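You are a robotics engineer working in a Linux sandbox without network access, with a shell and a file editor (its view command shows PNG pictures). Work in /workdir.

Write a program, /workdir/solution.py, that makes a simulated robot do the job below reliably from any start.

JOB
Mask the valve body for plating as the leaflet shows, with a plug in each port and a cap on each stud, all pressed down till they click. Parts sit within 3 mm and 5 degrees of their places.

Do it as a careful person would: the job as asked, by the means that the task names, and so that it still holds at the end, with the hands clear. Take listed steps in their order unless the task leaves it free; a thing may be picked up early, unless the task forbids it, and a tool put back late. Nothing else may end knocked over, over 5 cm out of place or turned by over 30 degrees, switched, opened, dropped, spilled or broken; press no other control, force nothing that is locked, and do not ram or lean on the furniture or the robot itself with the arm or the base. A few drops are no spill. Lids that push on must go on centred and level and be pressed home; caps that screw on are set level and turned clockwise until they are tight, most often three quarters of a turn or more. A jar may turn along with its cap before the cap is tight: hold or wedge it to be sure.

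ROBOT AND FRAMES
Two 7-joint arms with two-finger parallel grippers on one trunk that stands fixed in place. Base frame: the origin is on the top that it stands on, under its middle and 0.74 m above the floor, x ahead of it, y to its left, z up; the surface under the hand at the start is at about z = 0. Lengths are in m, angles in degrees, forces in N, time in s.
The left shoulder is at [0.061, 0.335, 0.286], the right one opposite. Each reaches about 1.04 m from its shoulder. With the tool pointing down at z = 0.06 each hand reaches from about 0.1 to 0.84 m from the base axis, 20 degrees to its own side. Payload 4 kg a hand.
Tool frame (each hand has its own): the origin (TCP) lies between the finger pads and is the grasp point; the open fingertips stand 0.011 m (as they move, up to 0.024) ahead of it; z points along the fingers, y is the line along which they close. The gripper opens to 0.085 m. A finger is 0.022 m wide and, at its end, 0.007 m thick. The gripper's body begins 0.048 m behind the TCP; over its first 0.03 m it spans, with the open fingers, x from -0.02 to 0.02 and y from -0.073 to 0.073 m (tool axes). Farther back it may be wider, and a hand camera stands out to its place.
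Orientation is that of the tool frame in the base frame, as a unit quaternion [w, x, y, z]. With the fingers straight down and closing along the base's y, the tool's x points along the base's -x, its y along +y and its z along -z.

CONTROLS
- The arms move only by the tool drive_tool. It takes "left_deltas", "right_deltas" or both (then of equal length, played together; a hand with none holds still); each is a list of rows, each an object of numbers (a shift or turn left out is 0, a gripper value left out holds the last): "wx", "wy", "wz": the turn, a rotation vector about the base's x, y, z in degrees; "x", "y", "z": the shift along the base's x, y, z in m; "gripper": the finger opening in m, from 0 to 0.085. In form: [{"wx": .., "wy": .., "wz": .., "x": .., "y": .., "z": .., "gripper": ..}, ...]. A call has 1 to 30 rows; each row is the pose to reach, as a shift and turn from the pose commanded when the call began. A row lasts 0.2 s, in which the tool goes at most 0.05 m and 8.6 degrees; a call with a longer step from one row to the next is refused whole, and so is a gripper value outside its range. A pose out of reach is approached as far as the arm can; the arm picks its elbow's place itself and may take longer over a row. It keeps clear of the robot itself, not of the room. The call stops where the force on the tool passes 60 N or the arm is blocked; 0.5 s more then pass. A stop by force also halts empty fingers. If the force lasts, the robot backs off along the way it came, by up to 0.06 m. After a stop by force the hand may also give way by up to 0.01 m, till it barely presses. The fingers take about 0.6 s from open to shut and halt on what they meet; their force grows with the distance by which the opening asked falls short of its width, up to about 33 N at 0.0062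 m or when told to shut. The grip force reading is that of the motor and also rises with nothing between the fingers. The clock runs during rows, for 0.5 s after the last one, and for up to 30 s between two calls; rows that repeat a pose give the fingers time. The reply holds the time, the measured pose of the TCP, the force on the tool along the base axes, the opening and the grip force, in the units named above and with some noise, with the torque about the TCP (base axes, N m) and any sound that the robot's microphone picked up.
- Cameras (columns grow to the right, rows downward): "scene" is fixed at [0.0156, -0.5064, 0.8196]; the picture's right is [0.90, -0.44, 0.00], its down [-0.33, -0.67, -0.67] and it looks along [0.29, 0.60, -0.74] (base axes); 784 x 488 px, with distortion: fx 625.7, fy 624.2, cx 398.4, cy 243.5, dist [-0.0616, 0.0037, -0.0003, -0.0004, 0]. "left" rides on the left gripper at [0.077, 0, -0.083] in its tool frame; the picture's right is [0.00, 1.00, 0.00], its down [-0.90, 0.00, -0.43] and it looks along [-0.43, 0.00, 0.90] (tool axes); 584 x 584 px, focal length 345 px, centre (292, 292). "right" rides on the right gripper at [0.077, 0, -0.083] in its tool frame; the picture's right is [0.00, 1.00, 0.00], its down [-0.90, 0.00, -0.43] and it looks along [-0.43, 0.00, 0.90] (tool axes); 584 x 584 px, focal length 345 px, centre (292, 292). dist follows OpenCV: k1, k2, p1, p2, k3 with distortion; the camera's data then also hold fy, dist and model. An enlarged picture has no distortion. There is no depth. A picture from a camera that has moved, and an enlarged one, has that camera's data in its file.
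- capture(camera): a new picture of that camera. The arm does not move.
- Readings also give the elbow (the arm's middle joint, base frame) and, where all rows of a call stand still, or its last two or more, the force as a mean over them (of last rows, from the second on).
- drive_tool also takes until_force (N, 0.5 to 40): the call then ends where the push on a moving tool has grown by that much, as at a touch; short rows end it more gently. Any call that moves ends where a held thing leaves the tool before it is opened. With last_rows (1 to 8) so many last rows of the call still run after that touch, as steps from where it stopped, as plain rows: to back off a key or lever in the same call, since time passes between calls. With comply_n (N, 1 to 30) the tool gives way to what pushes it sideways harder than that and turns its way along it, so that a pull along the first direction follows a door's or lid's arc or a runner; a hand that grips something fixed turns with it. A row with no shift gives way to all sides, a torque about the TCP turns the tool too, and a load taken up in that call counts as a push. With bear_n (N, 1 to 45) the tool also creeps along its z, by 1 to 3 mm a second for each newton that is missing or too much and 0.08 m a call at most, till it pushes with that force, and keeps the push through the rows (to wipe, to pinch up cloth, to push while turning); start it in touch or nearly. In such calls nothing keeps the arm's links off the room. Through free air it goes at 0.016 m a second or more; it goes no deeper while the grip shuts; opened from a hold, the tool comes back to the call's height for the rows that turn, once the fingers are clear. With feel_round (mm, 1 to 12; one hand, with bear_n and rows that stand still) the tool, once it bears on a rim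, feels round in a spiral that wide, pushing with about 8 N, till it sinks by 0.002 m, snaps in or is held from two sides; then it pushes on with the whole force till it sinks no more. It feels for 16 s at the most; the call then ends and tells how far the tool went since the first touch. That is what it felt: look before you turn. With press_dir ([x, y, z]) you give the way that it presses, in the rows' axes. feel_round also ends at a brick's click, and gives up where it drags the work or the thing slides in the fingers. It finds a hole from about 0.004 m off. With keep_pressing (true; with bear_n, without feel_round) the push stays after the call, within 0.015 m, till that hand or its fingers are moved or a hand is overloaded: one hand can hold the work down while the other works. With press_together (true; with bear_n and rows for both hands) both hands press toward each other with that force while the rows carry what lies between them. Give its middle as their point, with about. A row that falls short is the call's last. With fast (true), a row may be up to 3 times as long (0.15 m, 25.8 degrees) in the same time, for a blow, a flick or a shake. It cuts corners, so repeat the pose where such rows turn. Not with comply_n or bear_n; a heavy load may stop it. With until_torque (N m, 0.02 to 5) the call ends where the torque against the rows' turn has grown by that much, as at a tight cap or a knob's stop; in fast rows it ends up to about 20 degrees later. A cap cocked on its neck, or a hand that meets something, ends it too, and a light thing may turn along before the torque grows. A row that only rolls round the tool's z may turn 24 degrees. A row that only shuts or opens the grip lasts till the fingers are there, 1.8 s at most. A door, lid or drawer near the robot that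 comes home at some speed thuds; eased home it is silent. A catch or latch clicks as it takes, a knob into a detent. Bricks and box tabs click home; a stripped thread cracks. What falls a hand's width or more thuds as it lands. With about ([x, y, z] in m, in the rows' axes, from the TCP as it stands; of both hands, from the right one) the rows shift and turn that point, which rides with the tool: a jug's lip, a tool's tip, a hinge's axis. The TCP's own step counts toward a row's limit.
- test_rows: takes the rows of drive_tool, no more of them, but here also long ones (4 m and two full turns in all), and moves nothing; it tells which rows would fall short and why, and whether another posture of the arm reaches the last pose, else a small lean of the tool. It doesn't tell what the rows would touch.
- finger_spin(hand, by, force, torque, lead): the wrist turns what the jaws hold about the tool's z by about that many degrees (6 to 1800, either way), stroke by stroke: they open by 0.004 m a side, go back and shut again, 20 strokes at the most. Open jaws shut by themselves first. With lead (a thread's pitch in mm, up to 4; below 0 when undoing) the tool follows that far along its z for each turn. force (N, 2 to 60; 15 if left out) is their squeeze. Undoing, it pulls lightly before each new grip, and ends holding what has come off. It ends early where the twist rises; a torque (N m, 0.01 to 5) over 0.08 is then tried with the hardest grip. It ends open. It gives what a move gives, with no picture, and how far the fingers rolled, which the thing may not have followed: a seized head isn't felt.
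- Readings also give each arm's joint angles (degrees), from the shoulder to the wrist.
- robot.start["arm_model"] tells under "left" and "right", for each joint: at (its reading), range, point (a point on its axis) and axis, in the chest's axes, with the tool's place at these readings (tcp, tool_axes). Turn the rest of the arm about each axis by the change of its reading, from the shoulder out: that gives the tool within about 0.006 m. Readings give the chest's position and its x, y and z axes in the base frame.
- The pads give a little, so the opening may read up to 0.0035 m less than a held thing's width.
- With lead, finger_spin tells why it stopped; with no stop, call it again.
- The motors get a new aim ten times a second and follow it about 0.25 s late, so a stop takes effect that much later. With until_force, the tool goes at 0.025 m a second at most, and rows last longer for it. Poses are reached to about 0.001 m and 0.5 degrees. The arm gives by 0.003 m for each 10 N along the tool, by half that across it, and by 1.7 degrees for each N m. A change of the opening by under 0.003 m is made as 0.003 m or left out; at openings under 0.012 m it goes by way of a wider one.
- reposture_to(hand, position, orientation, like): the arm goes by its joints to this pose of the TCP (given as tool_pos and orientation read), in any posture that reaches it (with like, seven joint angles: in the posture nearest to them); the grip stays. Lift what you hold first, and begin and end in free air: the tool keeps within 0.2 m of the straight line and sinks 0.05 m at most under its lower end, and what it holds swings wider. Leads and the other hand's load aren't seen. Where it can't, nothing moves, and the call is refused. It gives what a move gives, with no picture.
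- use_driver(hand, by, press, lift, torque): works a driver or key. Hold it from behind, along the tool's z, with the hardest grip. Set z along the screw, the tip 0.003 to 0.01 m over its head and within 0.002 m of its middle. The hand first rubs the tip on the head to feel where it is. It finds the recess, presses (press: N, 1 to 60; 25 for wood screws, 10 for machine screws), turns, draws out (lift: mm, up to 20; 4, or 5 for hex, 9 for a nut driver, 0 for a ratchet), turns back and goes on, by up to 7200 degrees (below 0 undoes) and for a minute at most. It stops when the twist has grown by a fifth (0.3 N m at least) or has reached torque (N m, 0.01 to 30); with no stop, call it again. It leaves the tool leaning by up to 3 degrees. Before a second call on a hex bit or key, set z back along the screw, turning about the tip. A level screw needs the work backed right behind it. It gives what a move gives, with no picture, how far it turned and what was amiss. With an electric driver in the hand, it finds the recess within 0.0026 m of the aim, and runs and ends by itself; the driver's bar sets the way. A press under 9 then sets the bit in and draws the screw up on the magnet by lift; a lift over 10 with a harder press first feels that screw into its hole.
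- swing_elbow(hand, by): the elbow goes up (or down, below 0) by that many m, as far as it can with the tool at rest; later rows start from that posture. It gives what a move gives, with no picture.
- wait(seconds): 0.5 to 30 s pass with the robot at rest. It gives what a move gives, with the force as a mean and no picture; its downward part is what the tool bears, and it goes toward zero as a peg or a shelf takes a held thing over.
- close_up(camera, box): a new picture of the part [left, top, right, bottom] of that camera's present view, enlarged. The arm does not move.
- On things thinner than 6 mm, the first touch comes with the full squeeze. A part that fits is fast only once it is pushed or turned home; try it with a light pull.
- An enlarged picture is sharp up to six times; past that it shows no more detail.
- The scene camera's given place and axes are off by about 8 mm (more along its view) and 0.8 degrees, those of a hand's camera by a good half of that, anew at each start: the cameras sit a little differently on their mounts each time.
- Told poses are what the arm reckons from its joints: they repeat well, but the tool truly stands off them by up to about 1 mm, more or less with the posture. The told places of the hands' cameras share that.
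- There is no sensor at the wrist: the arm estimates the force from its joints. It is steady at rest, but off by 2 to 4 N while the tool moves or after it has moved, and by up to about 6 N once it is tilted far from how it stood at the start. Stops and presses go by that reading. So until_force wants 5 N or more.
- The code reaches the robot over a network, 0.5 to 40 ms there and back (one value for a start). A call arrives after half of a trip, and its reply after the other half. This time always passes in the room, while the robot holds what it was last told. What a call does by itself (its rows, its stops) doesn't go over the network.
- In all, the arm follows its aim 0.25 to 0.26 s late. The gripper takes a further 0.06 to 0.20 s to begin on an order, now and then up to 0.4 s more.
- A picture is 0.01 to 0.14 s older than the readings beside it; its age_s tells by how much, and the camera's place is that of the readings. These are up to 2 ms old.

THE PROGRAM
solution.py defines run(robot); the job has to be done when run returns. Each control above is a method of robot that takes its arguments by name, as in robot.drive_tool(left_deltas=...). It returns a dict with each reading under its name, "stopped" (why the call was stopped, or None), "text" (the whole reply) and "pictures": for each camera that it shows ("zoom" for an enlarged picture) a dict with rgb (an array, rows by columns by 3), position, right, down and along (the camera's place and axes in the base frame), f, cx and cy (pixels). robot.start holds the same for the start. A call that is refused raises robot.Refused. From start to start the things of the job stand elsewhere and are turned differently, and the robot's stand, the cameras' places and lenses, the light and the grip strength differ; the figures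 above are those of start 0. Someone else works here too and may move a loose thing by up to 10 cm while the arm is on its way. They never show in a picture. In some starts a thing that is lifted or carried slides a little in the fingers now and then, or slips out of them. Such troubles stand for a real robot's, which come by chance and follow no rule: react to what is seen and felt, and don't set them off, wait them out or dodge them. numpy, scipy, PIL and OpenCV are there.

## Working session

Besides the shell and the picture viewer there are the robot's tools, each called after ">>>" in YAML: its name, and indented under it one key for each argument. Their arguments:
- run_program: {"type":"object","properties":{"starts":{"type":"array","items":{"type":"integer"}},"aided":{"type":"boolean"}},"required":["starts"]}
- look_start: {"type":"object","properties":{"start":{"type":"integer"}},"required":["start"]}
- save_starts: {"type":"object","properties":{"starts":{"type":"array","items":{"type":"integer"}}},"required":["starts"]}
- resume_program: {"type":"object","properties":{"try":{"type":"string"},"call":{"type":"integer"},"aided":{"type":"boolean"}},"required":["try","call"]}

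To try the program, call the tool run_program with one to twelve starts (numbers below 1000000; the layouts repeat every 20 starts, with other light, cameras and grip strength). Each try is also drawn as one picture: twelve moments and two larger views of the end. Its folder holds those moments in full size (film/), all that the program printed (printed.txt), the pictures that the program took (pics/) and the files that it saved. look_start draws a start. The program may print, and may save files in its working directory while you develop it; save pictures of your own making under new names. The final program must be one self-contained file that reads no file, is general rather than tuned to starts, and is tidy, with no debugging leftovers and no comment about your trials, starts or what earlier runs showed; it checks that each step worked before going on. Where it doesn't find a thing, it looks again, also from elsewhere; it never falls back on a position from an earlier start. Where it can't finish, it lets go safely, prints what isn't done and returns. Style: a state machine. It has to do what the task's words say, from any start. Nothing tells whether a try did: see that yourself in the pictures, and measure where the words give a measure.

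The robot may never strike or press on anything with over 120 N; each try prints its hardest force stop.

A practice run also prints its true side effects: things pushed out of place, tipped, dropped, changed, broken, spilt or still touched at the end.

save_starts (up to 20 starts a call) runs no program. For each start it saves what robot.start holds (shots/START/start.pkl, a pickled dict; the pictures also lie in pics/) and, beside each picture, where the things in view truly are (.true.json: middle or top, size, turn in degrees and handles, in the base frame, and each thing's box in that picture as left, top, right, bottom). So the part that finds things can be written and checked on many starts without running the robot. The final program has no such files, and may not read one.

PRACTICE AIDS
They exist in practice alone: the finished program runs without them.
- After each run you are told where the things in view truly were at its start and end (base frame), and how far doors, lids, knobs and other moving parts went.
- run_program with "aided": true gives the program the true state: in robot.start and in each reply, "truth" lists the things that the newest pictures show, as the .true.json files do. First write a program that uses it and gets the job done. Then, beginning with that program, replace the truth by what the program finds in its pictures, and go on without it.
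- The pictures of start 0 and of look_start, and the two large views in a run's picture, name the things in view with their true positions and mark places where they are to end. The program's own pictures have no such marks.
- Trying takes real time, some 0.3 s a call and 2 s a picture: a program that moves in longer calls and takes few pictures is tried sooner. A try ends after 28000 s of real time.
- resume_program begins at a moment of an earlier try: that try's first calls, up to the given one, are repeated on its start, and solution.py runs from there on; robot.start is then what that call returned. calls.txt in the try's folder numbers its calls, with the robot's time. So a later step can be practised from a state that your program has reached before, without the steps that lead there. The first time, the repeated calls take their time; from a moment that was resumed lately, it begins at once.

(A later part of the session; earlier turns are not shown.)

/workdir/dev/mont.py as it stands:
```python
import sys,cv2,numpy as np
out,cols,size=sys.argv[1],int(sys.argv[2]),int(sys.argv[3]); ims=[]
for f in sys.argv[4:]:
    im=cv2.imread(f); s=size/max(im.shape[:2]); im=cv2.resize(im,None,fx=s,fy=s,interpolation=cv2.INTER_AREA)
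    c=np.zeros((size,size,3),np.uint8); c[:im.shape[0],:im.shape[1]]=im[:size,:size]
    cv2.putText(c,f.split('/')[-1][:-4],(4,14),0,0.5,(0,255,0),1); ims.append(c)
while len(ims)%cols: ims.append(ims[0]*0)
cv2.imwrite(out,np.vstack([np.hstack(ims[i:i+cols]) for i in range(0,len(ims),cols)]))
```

```bash
cd /workdir
mkdir -p /tmp/keep && cd runs/010_start1/pics && ls | awk -F_ '$1+0>520' | xargs rm -f; cd /workdir; head -n 800 runs/010_start1/log.txt > /tmp/l && mv /tmp/l runs/010_start1/log.txt; du -sh runs/010_start1; ls runs/010_start1; df -h /workdir | tail -1
for s in 0 1; do echo "#### $s"; grep -v 'repos\|#[0-9]* drive\|close_up\|capture\|fit_part\|search_valve\|^== \(CHOOSE\|PLAN\|CALIB\|PRESS\|ALIGN\|CHECK\|HAND\|PICK\)' runs/010_start$s/log.txt | sed 's/ ([0-9.]*s)//' | awk '/covered/{printf "%s%s ",$2,$3; next}{print}' | cut -c1-170 | sed -n '12,140p'; done
```

```text
46M	runs/010_start1
calls.txt
film
film.png
log.txt
pics
printed.txt
solution.py
/dev/vda        252G  1.9G   80G   3% /
#### 0
   fit_valve [171.   -77.64  41.59] yaw 45.1 [0.97 0.94 0.97 0.97]
   fit_valve [171.88 -80.47  41.59] yaw 45.0 [1.   0.89 0.97 0.97]
   calibrate [172.81 -78.75  41.17] yaw 45.3 err 0.12 off [-1.57 -0.61 -2.01]
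== INSPECT site 0 left call 45 real 121
   find_part large plug m0.98 mid [331.14  -5.97  10.36] axis [-0.3   0.92 -0.23] low 0.0
   best_grasp left cost 0.2 w23 open35 lean 0 mid [-8.86 -0.   16.35] axis [-0.97 -0.    0.23]
   measure_held HELD front [10.4   0.24 11.18] axis [-0.97 -0.    0.23] m0.92
   measure_held HELD front [-0.01 -0.03 51.17] axis [ 0.01 -0.   -1.  ] m0.90
   fit_valve [172.5  -78.62  41.17] yaw 45.1 [1.   0.81 0.97 1.  ]
   measure_held HELD front [ 0.32  0.06 51.95] axis [ 0.01 -0.01 -1.  ] m1.00
   seat [170.17 -50.44  79.12] yaw -97.0
   fit_valve [172.6  -78.15  41.17] yaw 45.0 [1.   0.61 0.94 0.97]
(0,0.97) == INSPECT site 1 right call 99 real 242
   find_part large plug m1.00 mid [186.07 174.61  10.35] axis [-0.7   0.67 -0.24] low 0.0
   best_grasp right cost 0.7 w23 open35 lean 0 mid [-8.86 -0.   16.36] axis [-0.97 -0.    0.24]
   measure_held HELD front [11.01 -0.13 10.29] axis [-0.97 -0.    0.22] m0.91
   measure_held HELD front [-0.58  0.09 52.29] axis [-0.    0.01 -1.  ] m0.85
   fit_valve [173.09 -78.75  41.17] yaw 45.0 [1.   0.97 0.97 0.94]
   measure_held HELD front [-0.37  0.06 52.19] axis [-0.    0.01 -1.  ] m1.00
   seat [ 174.41 -106.2    79.35] yaw 126.8
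   fit_valve [172.87 -78.74  41.17] yaw 45.1 [1.   1.   0.92 0.94]
(0,0.98) (1,0.97) == INSPECT site 2 left call 170 real 413
   find_part small plug m0.98 mid [414.49 -64.27   8.55] axis [ 0.58 -0.8  -0.14] low 0.0
   best_grasp right cost 0.7 w18 open30 lean 0 mid [-8.95  0.   18.35] axis [-0.99 -0.    0.14]
   measure_held HELD front [10.04  0.16 15.05] axis [-0.99 -0.01  0.12] m0.82
   measure_held HELD front [ 0.11 -0.17 49.5 ] axis [ 0.    0.01 -1.  ] m0.87
   fit_valve [172.79 -78.8   41.17] yaw 45.3 [1.   1.   1.   0.78]
   measure_held HELD front [ 0.1   0.06 50.7 ] axis [ 0.01  0.01 -1.  ] m1.00
   seat [ 118.9  -102.12   77.85] yaw 20.3
   fit_valve [172.96 -78.5   41.17] yaw 45.2 [1.   1.   1.   0.67]
(0,0.98) (1,0.98) (2,0.96) == INSPECT site 3 left call 230 real 553
   find_part small plug m0.97 mid [304.22 165.02   8.46] axis [ 0.21  0.97 -0.13] low 0.0
   best_grasp left cost 0.2 w18 open30 lean 0 mid [-8.96  0.   18.45] axis [-0.99  0.    0.13]
   measure_held HELD front [10.71  0.16 15.43] axis [-0.99 -0.    0.13] m0.90
   measure_held HELD front [-0.62  0.41 50.36] axis [ 0.   -0.02 -1.  ] m0.75
   fit_valve [172.98 -78.32  41.17] yaw 45.2 [0.9  1.   0.74 1.  ]
   measure_held HELD front [-0.22  0.16 50.08] axis [-0.   -0.01 -1.  ] m1.00
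   seat [200.09 -79.85  77.25] yaw -172.7
   fit_valve [172.74 -78.08  41.17] yaw 45.1 [1. 1. 1. 1.]
(0,0.98) (1,0.98) (2,0.96) (3,0.98) == INSPECT site 4 right call 285 real 654
   find_part cap m0.95 mid [215.96  38.61   9.06] axis [-0.43 -0.9   0.04] low 0.0
   best_grasp right cost 0.0 w17 open29 lean 0 mid [-8.99  0.   17.87] axis [-1.    0.   -0.04]
   shows_closed_end True
   best_grasp right cost 3.7 w17 open21 lean 12 mid [-8.99  0.08 21.58] axis [-1.    0.01  0.04]
   shows_closed_end True
   best_grasp right cost 0.0 w17 open29 lean 0 mid [-8.99  0.   17.87] axis [-1.    0.   -0.04]
   shows_closed_end False
== PUT_DOWN site 4 right call 318 real 715
== INSPECT site 4 right call 325 real 736
   find_part cap m1.00 mid [269.78  32.4    8.61] axis [ 0.6  -0.8  -0.01] low 0.0
   best_grasp right cost 0.0 w17 open29 lean 0 mid [-9.    0.   18.32] axis [-1.    0.    0.01]
   shows_closed_end False
   measure_held HELD front [ 5.75 -0.09 17.2 ] axis [-1.   -0.    0.01] m0.97
   measure_held HELD front [-1.06  0.26 43.33] axis [ 0.01  0.   -1.  ] m0.97
   fit_valve [173.04 -79.14  41.17] yaw 45.2 [1.   1.   0.77 1.  ]
   measure_held HELD front [-1.55  0.26 43.66] axis [ 0.02  0.01 -1.  ] m0.92
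   seat [ 149.41 -131.18   84.84] yaw 70.2
   fit_valve [172.87 -78.75  41.17] yaw 45.2 [1. 1. 1. 1.]
(0,0.99) (1,0.98) (2,0.97) (3,0.98) (4,0.92) == TAMP site 4 left call 377 real 888
   fit_valve [172.8  -78.68  41.17] yaw 45.2 [1. 1. 1. 1.]
(0,0.99) (1,0.98) (2,0.97) (3,0.98) (4,0.92) == INSPECT site 5 left call 383 real 904
   find_part cap m1.00 mid [342.41 -66.32   8.95] axis [ 0.59  0.8  -0.04] low 0.0
   best_grasp left cost 0.0 w17 open29 lean 0 mid [-8.99  0.   17.98] axis [-1.    0.    0.04]
   shows_closed_end False
   measure_held HELD front [ 4.51  0.59 17.68] axis [-1.    0.    0.01] m0.99
   measure_held HELD front [-0.3   0.01 42.03] axis [ 0.01 -0.   -1.  ] m1.00
   fit_valve [172.91 -78.73  41.17] yaw 45.0 [1.   0.95 0.74 1.  ]
   measure_held HELD front [-0.64 -0.03 42.18] axis [ 0.02 -0.   -1.  ] m1.00
   seat [196.17 -25.48  83.35] yaw -131.5
   fit_valve [172.39 -78.62  41.17] yaw 45.1 [1.   1.   0.83 1.  ]
(0,0.98) (1,0.99) (2,0.96) (3,0.97) (4,0.94) (5,0.92) == INSPECT site 6 right call 440 real 1057
   find_part cap m1.00 mid [355.     4.89   8.66] axis [-0.65 -0.76 -0.01] low 0.0
   best_grasp right cost 0.0 w17 open29 lean 0 mid [-9.   -0.   18.28] axis [-1.   -0.    0.01]
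   shows_closed_end False
   measure_held HELD front [ 7.53 -0.31 16.25] axis [-1.    0.    0.02] m0.97
!! SETBACK hand_over the cap sits too badly in the fingers to be handed over
== RECOVER site 6 right call 470 real 1111
== PUT_DOWN site 6 right call 472 real 1116
== INSPECT site 6 right call 483 real 1149
   find_part cap m0.97 mid [279.29   8.97   8.97] axis [-0.55 -0.84  0.03] low 0.0
   best_grasp right cost 0.0 w17 open29 lean 0 mid [-8.99 -0.   17.96] axis [-1.   -0.   -0.03]
   shows_closed_end False
   measure_held HELD front [ 6.56 -0.32 14.93] axis [-1.    0.01  0.02] m0.96
!! SETBACK hand_over the cap sits too badly in the fingers to be handed over
== RECOVER site 6 right call 512 real 1199
== PUT_DOWN site 6 right call 514 real 1203
== INSPECT site 6 right call 525 real 1233
   find_part cap m0.95 mid [280.31   9.61   8.65] axis [-0.54 -0.84  0.01] low 0.0
   best_grasp right cost 0.0 w17 open29 lean 0 mid [-9.    0.   18.28] axis [-1.    0.   -0.01]
   shows_closed_end False
   measure_held HELD front [ 5.   -0.15 16.13] axis [-1.    0.    0.02] m0.95
   measure_held HELD front [ 0.03  0.28 43.38] axis [ 0.01  0.   -1.  ] m0.96
   fit_valve [173.14 -78.7   41.17] yaw 45.2 [1.   1.   0.62 1.  ]
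   measure_held HELD front [-0.08  0.29 43.48] axis [ 0.01  0.   -1.  ] m1.00
   seat [226.78 -55.33  84.64] yaw -153.2
   fit_valve [172.9  -78.87  41.17] yaw 45.2 [1. 1. 1. 1.]
(0,0.98) (1,0.99) (2,0.97) (3,0.98) (4,0.93) (5,0.92) (6,0.91) == FINISH site 7 left call 583 real 1333
real 1342 cpu 38
#### 1
   fit_valve [262.83  -9.59  42.  ] yaw -90.1 [0.89 1.   0.89 1.  ]
   fit_valve [259.54  -6.39  42.  ] yaw -90.1 [0.97 1.   1.   0.83]
   calibrate [259.57  -9.72  41.82] yaw -89.9 err 0.19 off [2.55 1.7  2.62]
== INSPECT site 0 left call 45 real 118
   find_part large plug m0.99 mid [136.07  -8.04  10.34] axis [ 0.93  0.29 -0.24] low 0.0
   best_grasp left cost 2.8 w23 open35 lean 24 mid [-11.92   0.    15.22] axis [-0.98  0.   -0.18]
   measure_held HELD front [ 8.57 -0.21 19.2 ] axis [-0.98  0.01 -0.18] m0.80
   measure_held HELD front [ 0.63  0.4  50.09] axis [-0.    0.02 -1.  ] m0.65
   fit_valve [260.43  -9.83  41.82] yaw -89.4 [0.94 1.   0.92 1.  ]
   measure_held HELD front [ 0.88  0.2  51.31] axis [-0.01  0.03 -1.  ] m1.00
   seat [280.57 -28.81  79.12] yaw 128.5
   fit_valve [260.66 -10.05  41.82] yaw -89.3 [1.   0.83 0.94 0.92]
(0,0.97) == INSPECT site 1 right call 104 real 243
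   find_part large plug m0.97 mid [163.24 221.45  10.62] axis [ 0.97 -0.03 -0.25] low 0.0
   best_grasp right cost 1.2 w23 open35 lean 0 mid [-8.84  0.   16.09] axis [-0.97  0.    0.25]
   measure_held HELD front [10.98  0.64 10.33] axis [-0.97 -0.    0.24] m0.94
   measure_held HELD front [ 0.47  0.17 50.62] axis [-0. -0. -1.] m0.89
   fit_valve [259.65  -9.75  41.82] yaw -89.8 [1. 1. 1. 1.]
   measure_held HELD front [ 1.    0.01 50.16] axis [-0.   -0.01 -1.  ] m1.00
   seat [237.54   8.19  77.98] yaw -23.0
   fit_valve [259.28  -9.81  41.82] yaw -89.8 [1.   1.   1.   0.97]
(0,0.98) (1,0.96) == INSPECT site 2 left call 159 real 366
   find_part small plug m0.96 mid [173.08 -57.87   8.65] axis [ 0.99  0.05 -0.15] low 0.0
   best_grasp left cost 2.0 w18 open30 lean 12 mid [-8.99  0.   18.55] axis [-1.    0.   -0.06]
   measure_held HELD front [10.96 -0.08 20.27] axis [-1.   -0.   -0.09] m0.83
   measure_held HELD front [ 0.12  0.77 50.23] axis [ 0.01  0.01 -1.  ] m0.74
   fit_valve [260.42  -9.83  41.82] yaw -89.4 [1.   1.   1.   0.92]
   measure_held HELD front [ 0.47  0.68 51.16] axis [-0.01  0.02 -1.  ] m0.95
   seat [282.35  44.11  78.96] yaw -99.4
   fit_valve [261.04  -9.86  41.82] yaw -89.4 [1.   1.   1.   0.86]
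(0,0.98) (1,0.98) (2,0.98) == INSPECT site 3 right call 213 real 505
   find_part small plug m0.87 mid [110.34  72.79   8.46] axis [ 0.18  0.97 -0.13] low 0.0
   best_grasp right cost 4.8 w10 open22 lean 17 mid [-20.46  -0.08  20.24] axis [-1.   -0.01 -0.08]
   measure_held HELD front [-0.01  0.74 21.97] axis [-1.   -0.   -0.08] m0.69
   measure_held HELD front [ 0.2  -0.42 46.8 ] axis [ 0.    0.01 -1.  ] m0.92
   fit_valve [259.38  -9.74  41.82] yaw -89.9 [0.97 1.   0.91 1.  ]
   measure_held HELD front [ 0.61 -0.39 46.54] axis [ 0.    0.01 -1.  ] m0.53
   seat [237.91 -28.4   74.36] yaw 52.3
   fit_valve [259.53  -9.99  41.82] yaw -89.9 [1.   1.   1.   0.98]
(0,0.97) (1,0.97) (2,0.98) (3,0.97) == INSPECT site 4 left call 272 real 620
   find_part cap m0.94 mid [329.48  45.95   9.2 ] axis [0.5  0.86 0.05] low 0.0
   best_grasp left cost 11.1 w29 open41 lean 12 mid [-7.    0.   20.82] axis [-0.01 -1.   -0.05]
   shows_closed_end False
== PUT_DOWN site 4 left call 289 real 654
== INSPECT site 4 left call 296 real 672
   find_part cap m1.00 mid [369.56  -0.25   9.14] axis [0.72 0.69 0.05] low 0.0
   best_grasp left cost 0.0 w17 open29 lean 0 mid [-8.99 -0.   17.79] axis [-1.   -0.   -0.05]
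   shows_closed_end True
   best_grasp left cost 0.0 w17 open29 lean 0 mid [-8.99 -0.   17.84] axis [-1.   -0.    0.05]
   shows_closed_end True
   best_grasp left cost 0.0 w17 open29 lean 0 mid [-8.99 -0.   17.79] axis [-1.   -0.   -0.05]
   shows_closed_end False
   measure_held HELD front [ 5.04  1.07 17.66] axis [-1.    0.01  0.  ] m0.76
   measure_held HELD front [-0.24  0.22 44.2 ] axis [-0.01 -0.01 -1.  ] m0.74
   fit_valve [260.14  -9.41  41.82] yaw -89.4 [1. 1. 1. 1.]
   measure_held HELD front [-0.41  0.34 45.17] axis [ 0.01  0.01 -1.  ] m0.98
   seat [239.42  44.78  86.98] yaw -64.4
   fit_valve [260.9   -9.55  41.82] yaw -89.4 [1. 1. 1. 1.]
(0,0.98) (1,0.97) (2,0.98) (3,0.98) (4,0.9) == INSPECT site 5 right call 368 real 848
   find_part cap m0.86 mid [ 279.02 -158.49    8.57] axis [ 0.45  0.89 -0.01] low 0.0
   best_grasp right cost 0.3 w17 open29 lean 0 mid [-16.    -0.    18.36] axis [-1.   -0.    0.01]
   shows_closed_end False
!! SETBACK hand_over the right hand found no way: it found no way there; nothing moved
== RECOVER site 5 right call 385 real 889
== PUT_DOWN site 5 right call 386 real 891
== INSPECT site 5 right call 394 real 927
   find_part cap m0.81 mid [373.34   3.19   8.51] axis [-0.69 -0.73 -0.  ] low 0.0
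   best_grasp right cost 0.0 w17 open29 lean 0 mid [-9.   -0.   18.42] axis [-1. -0.  0.]
   shows_closed_end False
   measure_held HELD front [ 4.86  0.04 17.21] axis [-1.   -0.    0.01] m0.86
   measure_held HELD front [ 0.09 -0.31 43.41] axis [-0.  0. -1.] m0.81
   fit_valve [259.38  -9.9   41.82] yaw -89.8 [1.   1.   0.73 0.96]
   measure_held HELD front [ 0.45 -0.36 43.3 ] axis [-0.01  0.   -1.  ] m1.00
   seat [280.84 -63.82  85.12] yaw 108.6
   fit_valve [259.68 -10.01  41.82] yaw -89.8 [1. 1. 1. 1.]
(0,0.98) (1,0.98) (2,0.98) (3,0.97) (4,0.93) (5,0.91) == INSPECT site 6 left call 452 real 1054
   find_part cap m0.81 mid [ 183.11 -202.26    9.65] axis [ 0.7  -0.71  0.08] low 0.0
   best_grasp left cost 0.7 w17 open29 lean 0 mid [-12.97   0.    17.28] axis [-1.    0.   -0.08]
   shows_closed_end True
   best_grasp left cost 0.5 w17 open29 lean 0 mid [-8.97  0.   17.36] axis [-1.    0.    0.08]
   shows_closed_end True
   best_grasp left cost 0.7 w17 open29 lean 0 mid [-12.97   0.    17.28] axis [-1.    0.   -0.08]
   shows_closed_end True
   best_grasp left cost 0.5 w17 open29 lean 0 mid [-8.97  0.   17.36] axis [-1.    0.    0.08]
   shows_closed_end True
   best_grasp left cost 0.7 w17 open29 lean 0 mid [-12.97   0.    17.28] axis [-1.    0.   -0.08]
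   shows_closed_end True
   best_grasp left cost 0.5 w17 open29 lean 0 mid [-8.97  0.   17.36] axis [-1.    0.    0.08]
   shows_closed_end True
   best_grasp left cost 0.7 w17 open29 lean 0 mid [-12.97   0.    17.28] axis [-1.    0.   -0.08]
   shows_closed_end True
   best_grasp left cost 0.5 w17 open29 lean 0 mid [-8.97  0.   17.36] axis [-1.    0.    0.08]
   shows_closed_end True
```

```bash
cd /workdir && for s in 0 1; do grep -B2 shows_closed runs/010_start$s/log.txt | grep close_up | awk -v s=$s '{n=substr($1,2); printf "runs/010_start%d/pics/%03d_zoom.png\n",s,n}'; done | xargs ls 2>/dev/null > /tmp/f; cat /tmp/f | wc -l; python3 dev/mont.py dev/a.png 6 320 $(head -18 /tmp/f); grep -n -A16 '== PRESS site 4' runs/010_start0/log.txt | cut -c1-330;  grep -A8 '== TAMP' runs/010_start0/log.txt | cut -c1-200; grep -A22 '== PICK site 5' runs/010_start1/log.txt | head -22| cut -c1-200
```

```text
2
547:== PRESS site 4 left call 369 real 844
548-   #370 drive l t659 [ 149.5 -131.4  111.4] F [-1.4, -0.5, 0.6] w13.6 {'until_force': 10}   q 
549-   #371 drive l t660 [ 149.2 -131.2  110.8] F [-0.9, -0.5, -0.2] w13.6    q 
550-   #372 drive l t662 [ 149.  -131.4  105.9] F [0.2, 1.5, 0.1] w13.6 {'until_force': 8} stopped in row 8 (left hand): the force on the tool changed by as much as was asked; the commanded pose now lies on the row's line, as far along as the tool got ["stopped in row 8 (left hand): the force on the tool changed by as much as wa
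551-   #373 drive l t672 [ 147.7 -132.6   94.1] F [-1.7, 1.5, 0.2] w16.8 {'bear_n': 20, 'feel_round': 4} stopped in row 8 (left hand): it sank and bears again, or is held from two sides; the commanded pose is now the measured one ['the left tool went since the first touch: [-0.0014, -0.0012, -0.0119]', 'stopped in row 8 (left ha
552-   #374 drive l t674 [ 148.2 -132.4   91.1] F [-2.4, 7.6, 17.9] w16.8 {'bear_n': 20}   q 
553-   #375 drive l t676 [ 148.2 -132.2   91. ] F [-1.6, 0.9, -0.4] w26.0    q 
554-   #376 drive l t678 [ 145.3 -131.9  201.1] F [-4.1, 0.4, -0.5] w26.0    q 
555-== CHECK site 4 left call 376 real 887
556-   #377 close_up left
557-   fit_valve [172.87 -78.75  41.17] yaw 45.2 [1. 1. 1. 1.] (0.1s)
558-   covered (0, 0.99) (0.0s)
559-   covered (1, 0.98) (0.0s)
560-   covered (2, 0.97) (0.0s)
561-   covered (3, 0.98) (0.0s)
562-   covered (4, 0.92) (0.0s)
563-== TAMP site 4 left call 377 real 888
== TAMP site 4 left call 377 real 888
   #378 repos l t679 [ 150.1 -131.8  213.2] F [-1.3, 1.1, -0.6] w26.0    q [  79   26    0   90    0   63 -148]
   #379 drive l t680 [ 149.1 -132.1  123.6] F [0.3, -0.8, 1.3] w0.0    q 
   #380 drive l t684 [ 149.7 -131.6   95.3] F [-0.3, 0.3, 2.0] w0.0 {'until_force': 8} stopped in row 19 (left hand): the force on the tool changed by as much as was asked; the commanded pose now lies
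   #381 drive l t686 [ 149.9 -132.    95.1] F [-2.4, 12.4, 40.6] w0.0 {'bear_n': 40}   q 
   #382 drive l t688 [ 149.8 -131.8  190.4] F [-2.9, -0.4, -2.3] w0.0    q 
== CHECK site 4 left call 382 real 903
   #383 close_up left
   fit_valve [172.8  -78.68  41.17] yaw 45.2 [1. 1. 1. 1.] (0.1s)
== PICK site 5 right call 373 real 863
   #374 repos r t651 [ 251.7 -133.4  255.1] F [-0.5, 0.8, 0.5] w25.5    q [ 42  -5  -3 121   0  57 -85]
   #375 repos r t655 [ 271.6 -172.9  207. ] F [-1.2, 2.4, 0.9] w25.5    q [  34    1   -1  125    0   52 -153]
   #377 drive r t656 [ 271.6 -172.6  104.9] F [0.3, 1.2, 0.4] w28.6    q 
   #378 close_up right
   fit_part cap m1.00 mid [ 278.16 -157.78    8.41] axis [ 0.45  0.89 -0.01] low -0.2 d [-0.86  0.71 -0.16] (0.0s)
   shows_closed_end False (0.0s)
   #379 drive r t659 [ 270.9 -172.1   56.6] F [0.1, 1.5, 1.2] w28.6 {'until_force': 10}   q 
   #380 drive r t661 [ 271.  -171.9   27.1] F [-0.3, 0.5, 1.2] w28.6 {'until_force': 10}   q 
   #381 drive r t662 [ 271.  -171.9   27. ] F [-0.4, 0.5, 1.2] w28.6    q 
   #382 drive r t663 [ 271.1 -171.9   27.1] F [-0.7, 0.9, 1.2] w13.3    q 
   #383 drive r t665 [ 270.9 -171.8   56.8] F [-0.2, 1.2, -0.9] w13.3 {'until_force': 15}   q 
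   #384 drive r t666 [ 270.2 -172.5  206.8] F [-1.1, 1.1, -0.4] w13.3    q 
== HAND_OVER site 5 right call 384 real 888
   #385 REFUSED reposture_to it found no way there; nothing moved
!! SETBACK hand_over the right hand found no way: it found no way there; nothing moved
== RECOVER site 5 right call 385 real 889
   #386 drive r t668 [ 270.7 -172.2  276.3] F [-1.0, 1.6, 0.4] w13.3    q 
== PUT_DOWN site 5 right call 386 real 891
   #387 repos r t672 [ 254.4 -110.5  290.1] F [-0.2, 0.0, 0.0] w13.3    q [ 45  -4  -1 114  -1  64 -76]
   #388 repos r t677 [239.5 -49.2 302.6] F [-0.1, 1.1, -0.3] w13.3    q [ 52  -3  -4 112   0  59   1]
   #389 capture right
```

View /workdir/dev/a.png

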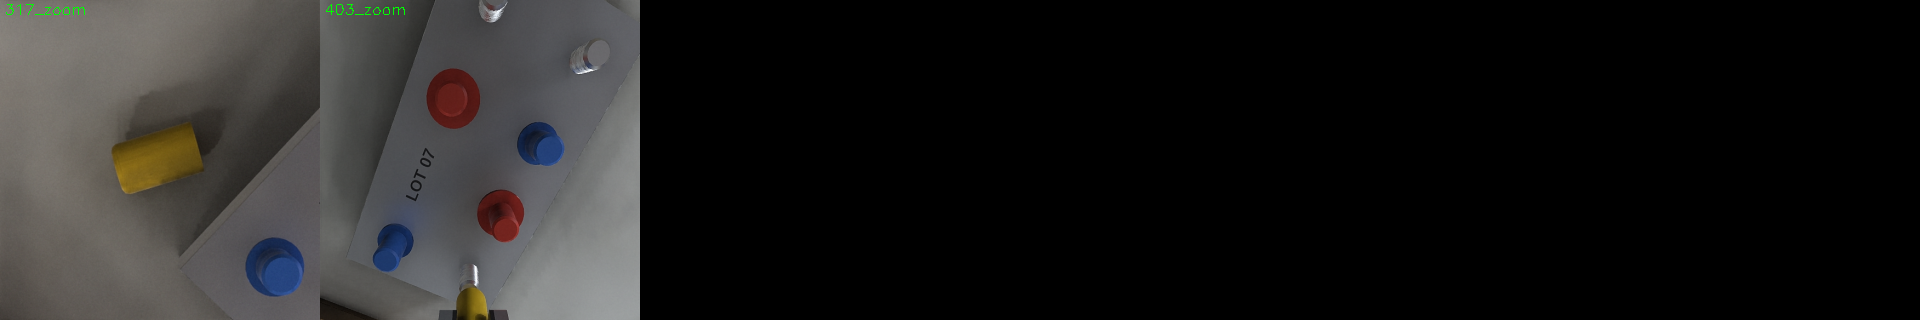

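```bash
cd /workdir && wc -l dev/src/*.py && cat dev/build.sh dev/harness.py
```

```text
  288 dev/src/a_base.py
  369 dev/src/b_vision.py
  112 dev/src/c_room.py
  192 dev/src/d_hands.py
  127 dev/src/e_plan.py
  458 dev/src/f_job.py
 1546 total
#!/bin/bash
cd /workdir; cat dev/src/*.py > solution.py
[ "$1" = dev ] && cat dev/harness.py >> solution.py
[ -n "$2" ] && cat $2 >> solution.py
python3 -m py_compile solution.py && rm -rf __pycache__


# ================= development harness =================
import pickle, time
np.set_printoptions(precision=2, suppress=True, linewidth=200)
_log = None
def P(*a): print(*a, file=_log, flush=True)
class Spy:
    def __init__(s, robot): s.r, s.start, s.Refused, s.calls, s.n = robot, robot.start, robot.Refused, [], 0
    def __getattr__(s, name):
        f = getattr(s.r, name)
        def call(**k):
            s.n += 1
            try: reply = f(**k)
            except s.Refused as e:
                s.calls.append((name, k, str(e))); P('   #%d REFUSED' % s.n, name, e); raise
            slim = {a: b for a, b in reply.items() if a != 'pictures'}
            slim['pictures'] = {c: {a: b for a, b in p.items() if a != 'rgb'} for c, p in (reply.get('pictures') or {}).items()}
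            s.calls.append((name, k, slim))
            text = reply['text']
            odd = [l for l in text.split('\n') if l and not l.startswith(('left_', 'right_', 't:', 'chest', 'left joints', 'right joints'))]
            if name in ('drive_tool', 'reposture_to'):
                h = k.get('hand') or [a for a in k if a.endswith('_deltas')][0].split('_')[0]
                opts = {a: b for a, b in k.items() if a in ('until_force', 'bear_n', 'feel_round')}
                P('   #%d %s %s t%.0f' % (s.n, name[:5], h[0], reply['t']), np.array(reply[h + '_tool_pos']) * 1e3, 'F', reply[h + '_force'], 'w%.1f' % (reply[h + '_gripper_width'] * 1e3), opts or '', reply['stopped'] or '', odd or '', 'q', np.int32(reply[h + '_joint angles']) if name[0] == 'r' else '')
            elif name == 'test_rows' and 'every row is in reach' not in text: P('   #%d TEST' % s.n, text[:500])
            elif name != 'test_rows': P('   #%d %s %s' % (s.n, name, k['camera']))
            return reply
        return call
def _wrap(owner, name, show):
    f = owner[name] if isinstance(owner, dict) else getattr(owner, name)
    def g(*a, **k):
        t = time.process_time(); r = f(*a, **k); P('  ', name, show(r, *a), '(%.1fs)' % (time.process_time() - t)); return r
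    if isinstance(owner, dict): owner[name] = g
    else: setattr(owner, name, g)
def _pose(p): return 'None' if p is None else '%s yaw %.1f' % (p.at * 1e3, bearing(p.axes[:, 0]))
def _part(p): return '%s m%.2f mid %s axis %s low %.1f' % (p.kind.name, p.match, p.middle * 1e3, p.axis, p.lowest * 1e3)
def _grasp(g, part, *a):
    if g is None: return 'None'
    h = part.moved(g.tool.inverse()); return '%s cost %.1f w%.0f open%.0f lean %.0f mid %s axis %s' % (g.hand.name, g.cost, g.width * 1e3, g.opening * 1e3, angle_between(g.tool.axes[:, 2], -UP), h.middle * 1e3, h.axis)
def instrument():
    G = globals()
    _wrap(G, 'search_valve', lambda r, *a: _pose(r))
    _wrap(G, 'fit_valve', lambda r, *a: '%s %s' % (_pose(r[0]), r[1]))
    _wrap(G, 'calibrate', lambda r, c, s: '%s err %.2f off %s' % (_pose(r[0]), r[1] * 1e3, c.offset.at * 1e3))
    _wrap(G, 'fit_part', lambda r, g, *a: '%s d %s' % (_part(r), (r.middle - g.middle) * 1e3))
    _wrap(G, 'find_part', lambda r, *a: _part(r))
    _wrap(G, 'best_grasp', _grasp)
    _wrap(G, 'find_leaflet', lambda r, *a: r and '%s half %s' % (r.pose.outward(r.half * [-1, 0, -1]), r.half))
    _wrap(G, 'covered', lambda r, v, p, s: (s, r and round(float(r), 2)))
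    _wrap(G, 'shows_closed_end', lambda r, *a: r)
    _wrap(Job, 'measure_held', lambda r, j, *a: 'HELD front %s axis %s m%.2f' % (j.held.pose.at * 1e3, j.held.axis, j.held.match))
    def state(name):
        f = getattr(Job, name)
        def g(job):
            P('==', name.upper(), 'site', len(job.room.filled), job.hand.name, 'call', job.hands[0].robot.n, 'real %.0f' % (time.time() - T0))
            try: r = f(job)
            except Setback as e: P('!! SETBACK', name, e); raise
            if name == 'survey': P('   spots', [(s.kind.name, np.round(s.place[:2], 3).tolist()) for s in job.spots])
            if name == 'align' and job.seat is not None: P('   seat', _pose(job.seat))
            return r
        setattr(Job, name, g)
    for s in State:
        if s is not State.END: state(s.name.lower())
T0 = time.time()
def run(robot):
    global _log
    _log = open('log.txt', 'w'); instrument(); spy = Spy(robot)
    try: Job(spy).run()
    except Exception:
        import traceback; P(traceback.format_exc()); print(traceback.format_exc()[-600:])
    finally:
        pickle.dump(({a: b for a, b in robot.start.items() if a != 'pictures'}, spy.calls), open('calls.pkl', 'wb'))
        P('real %.0f cpu %.0f' % (time.time() - T0, time.process_time()))
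```

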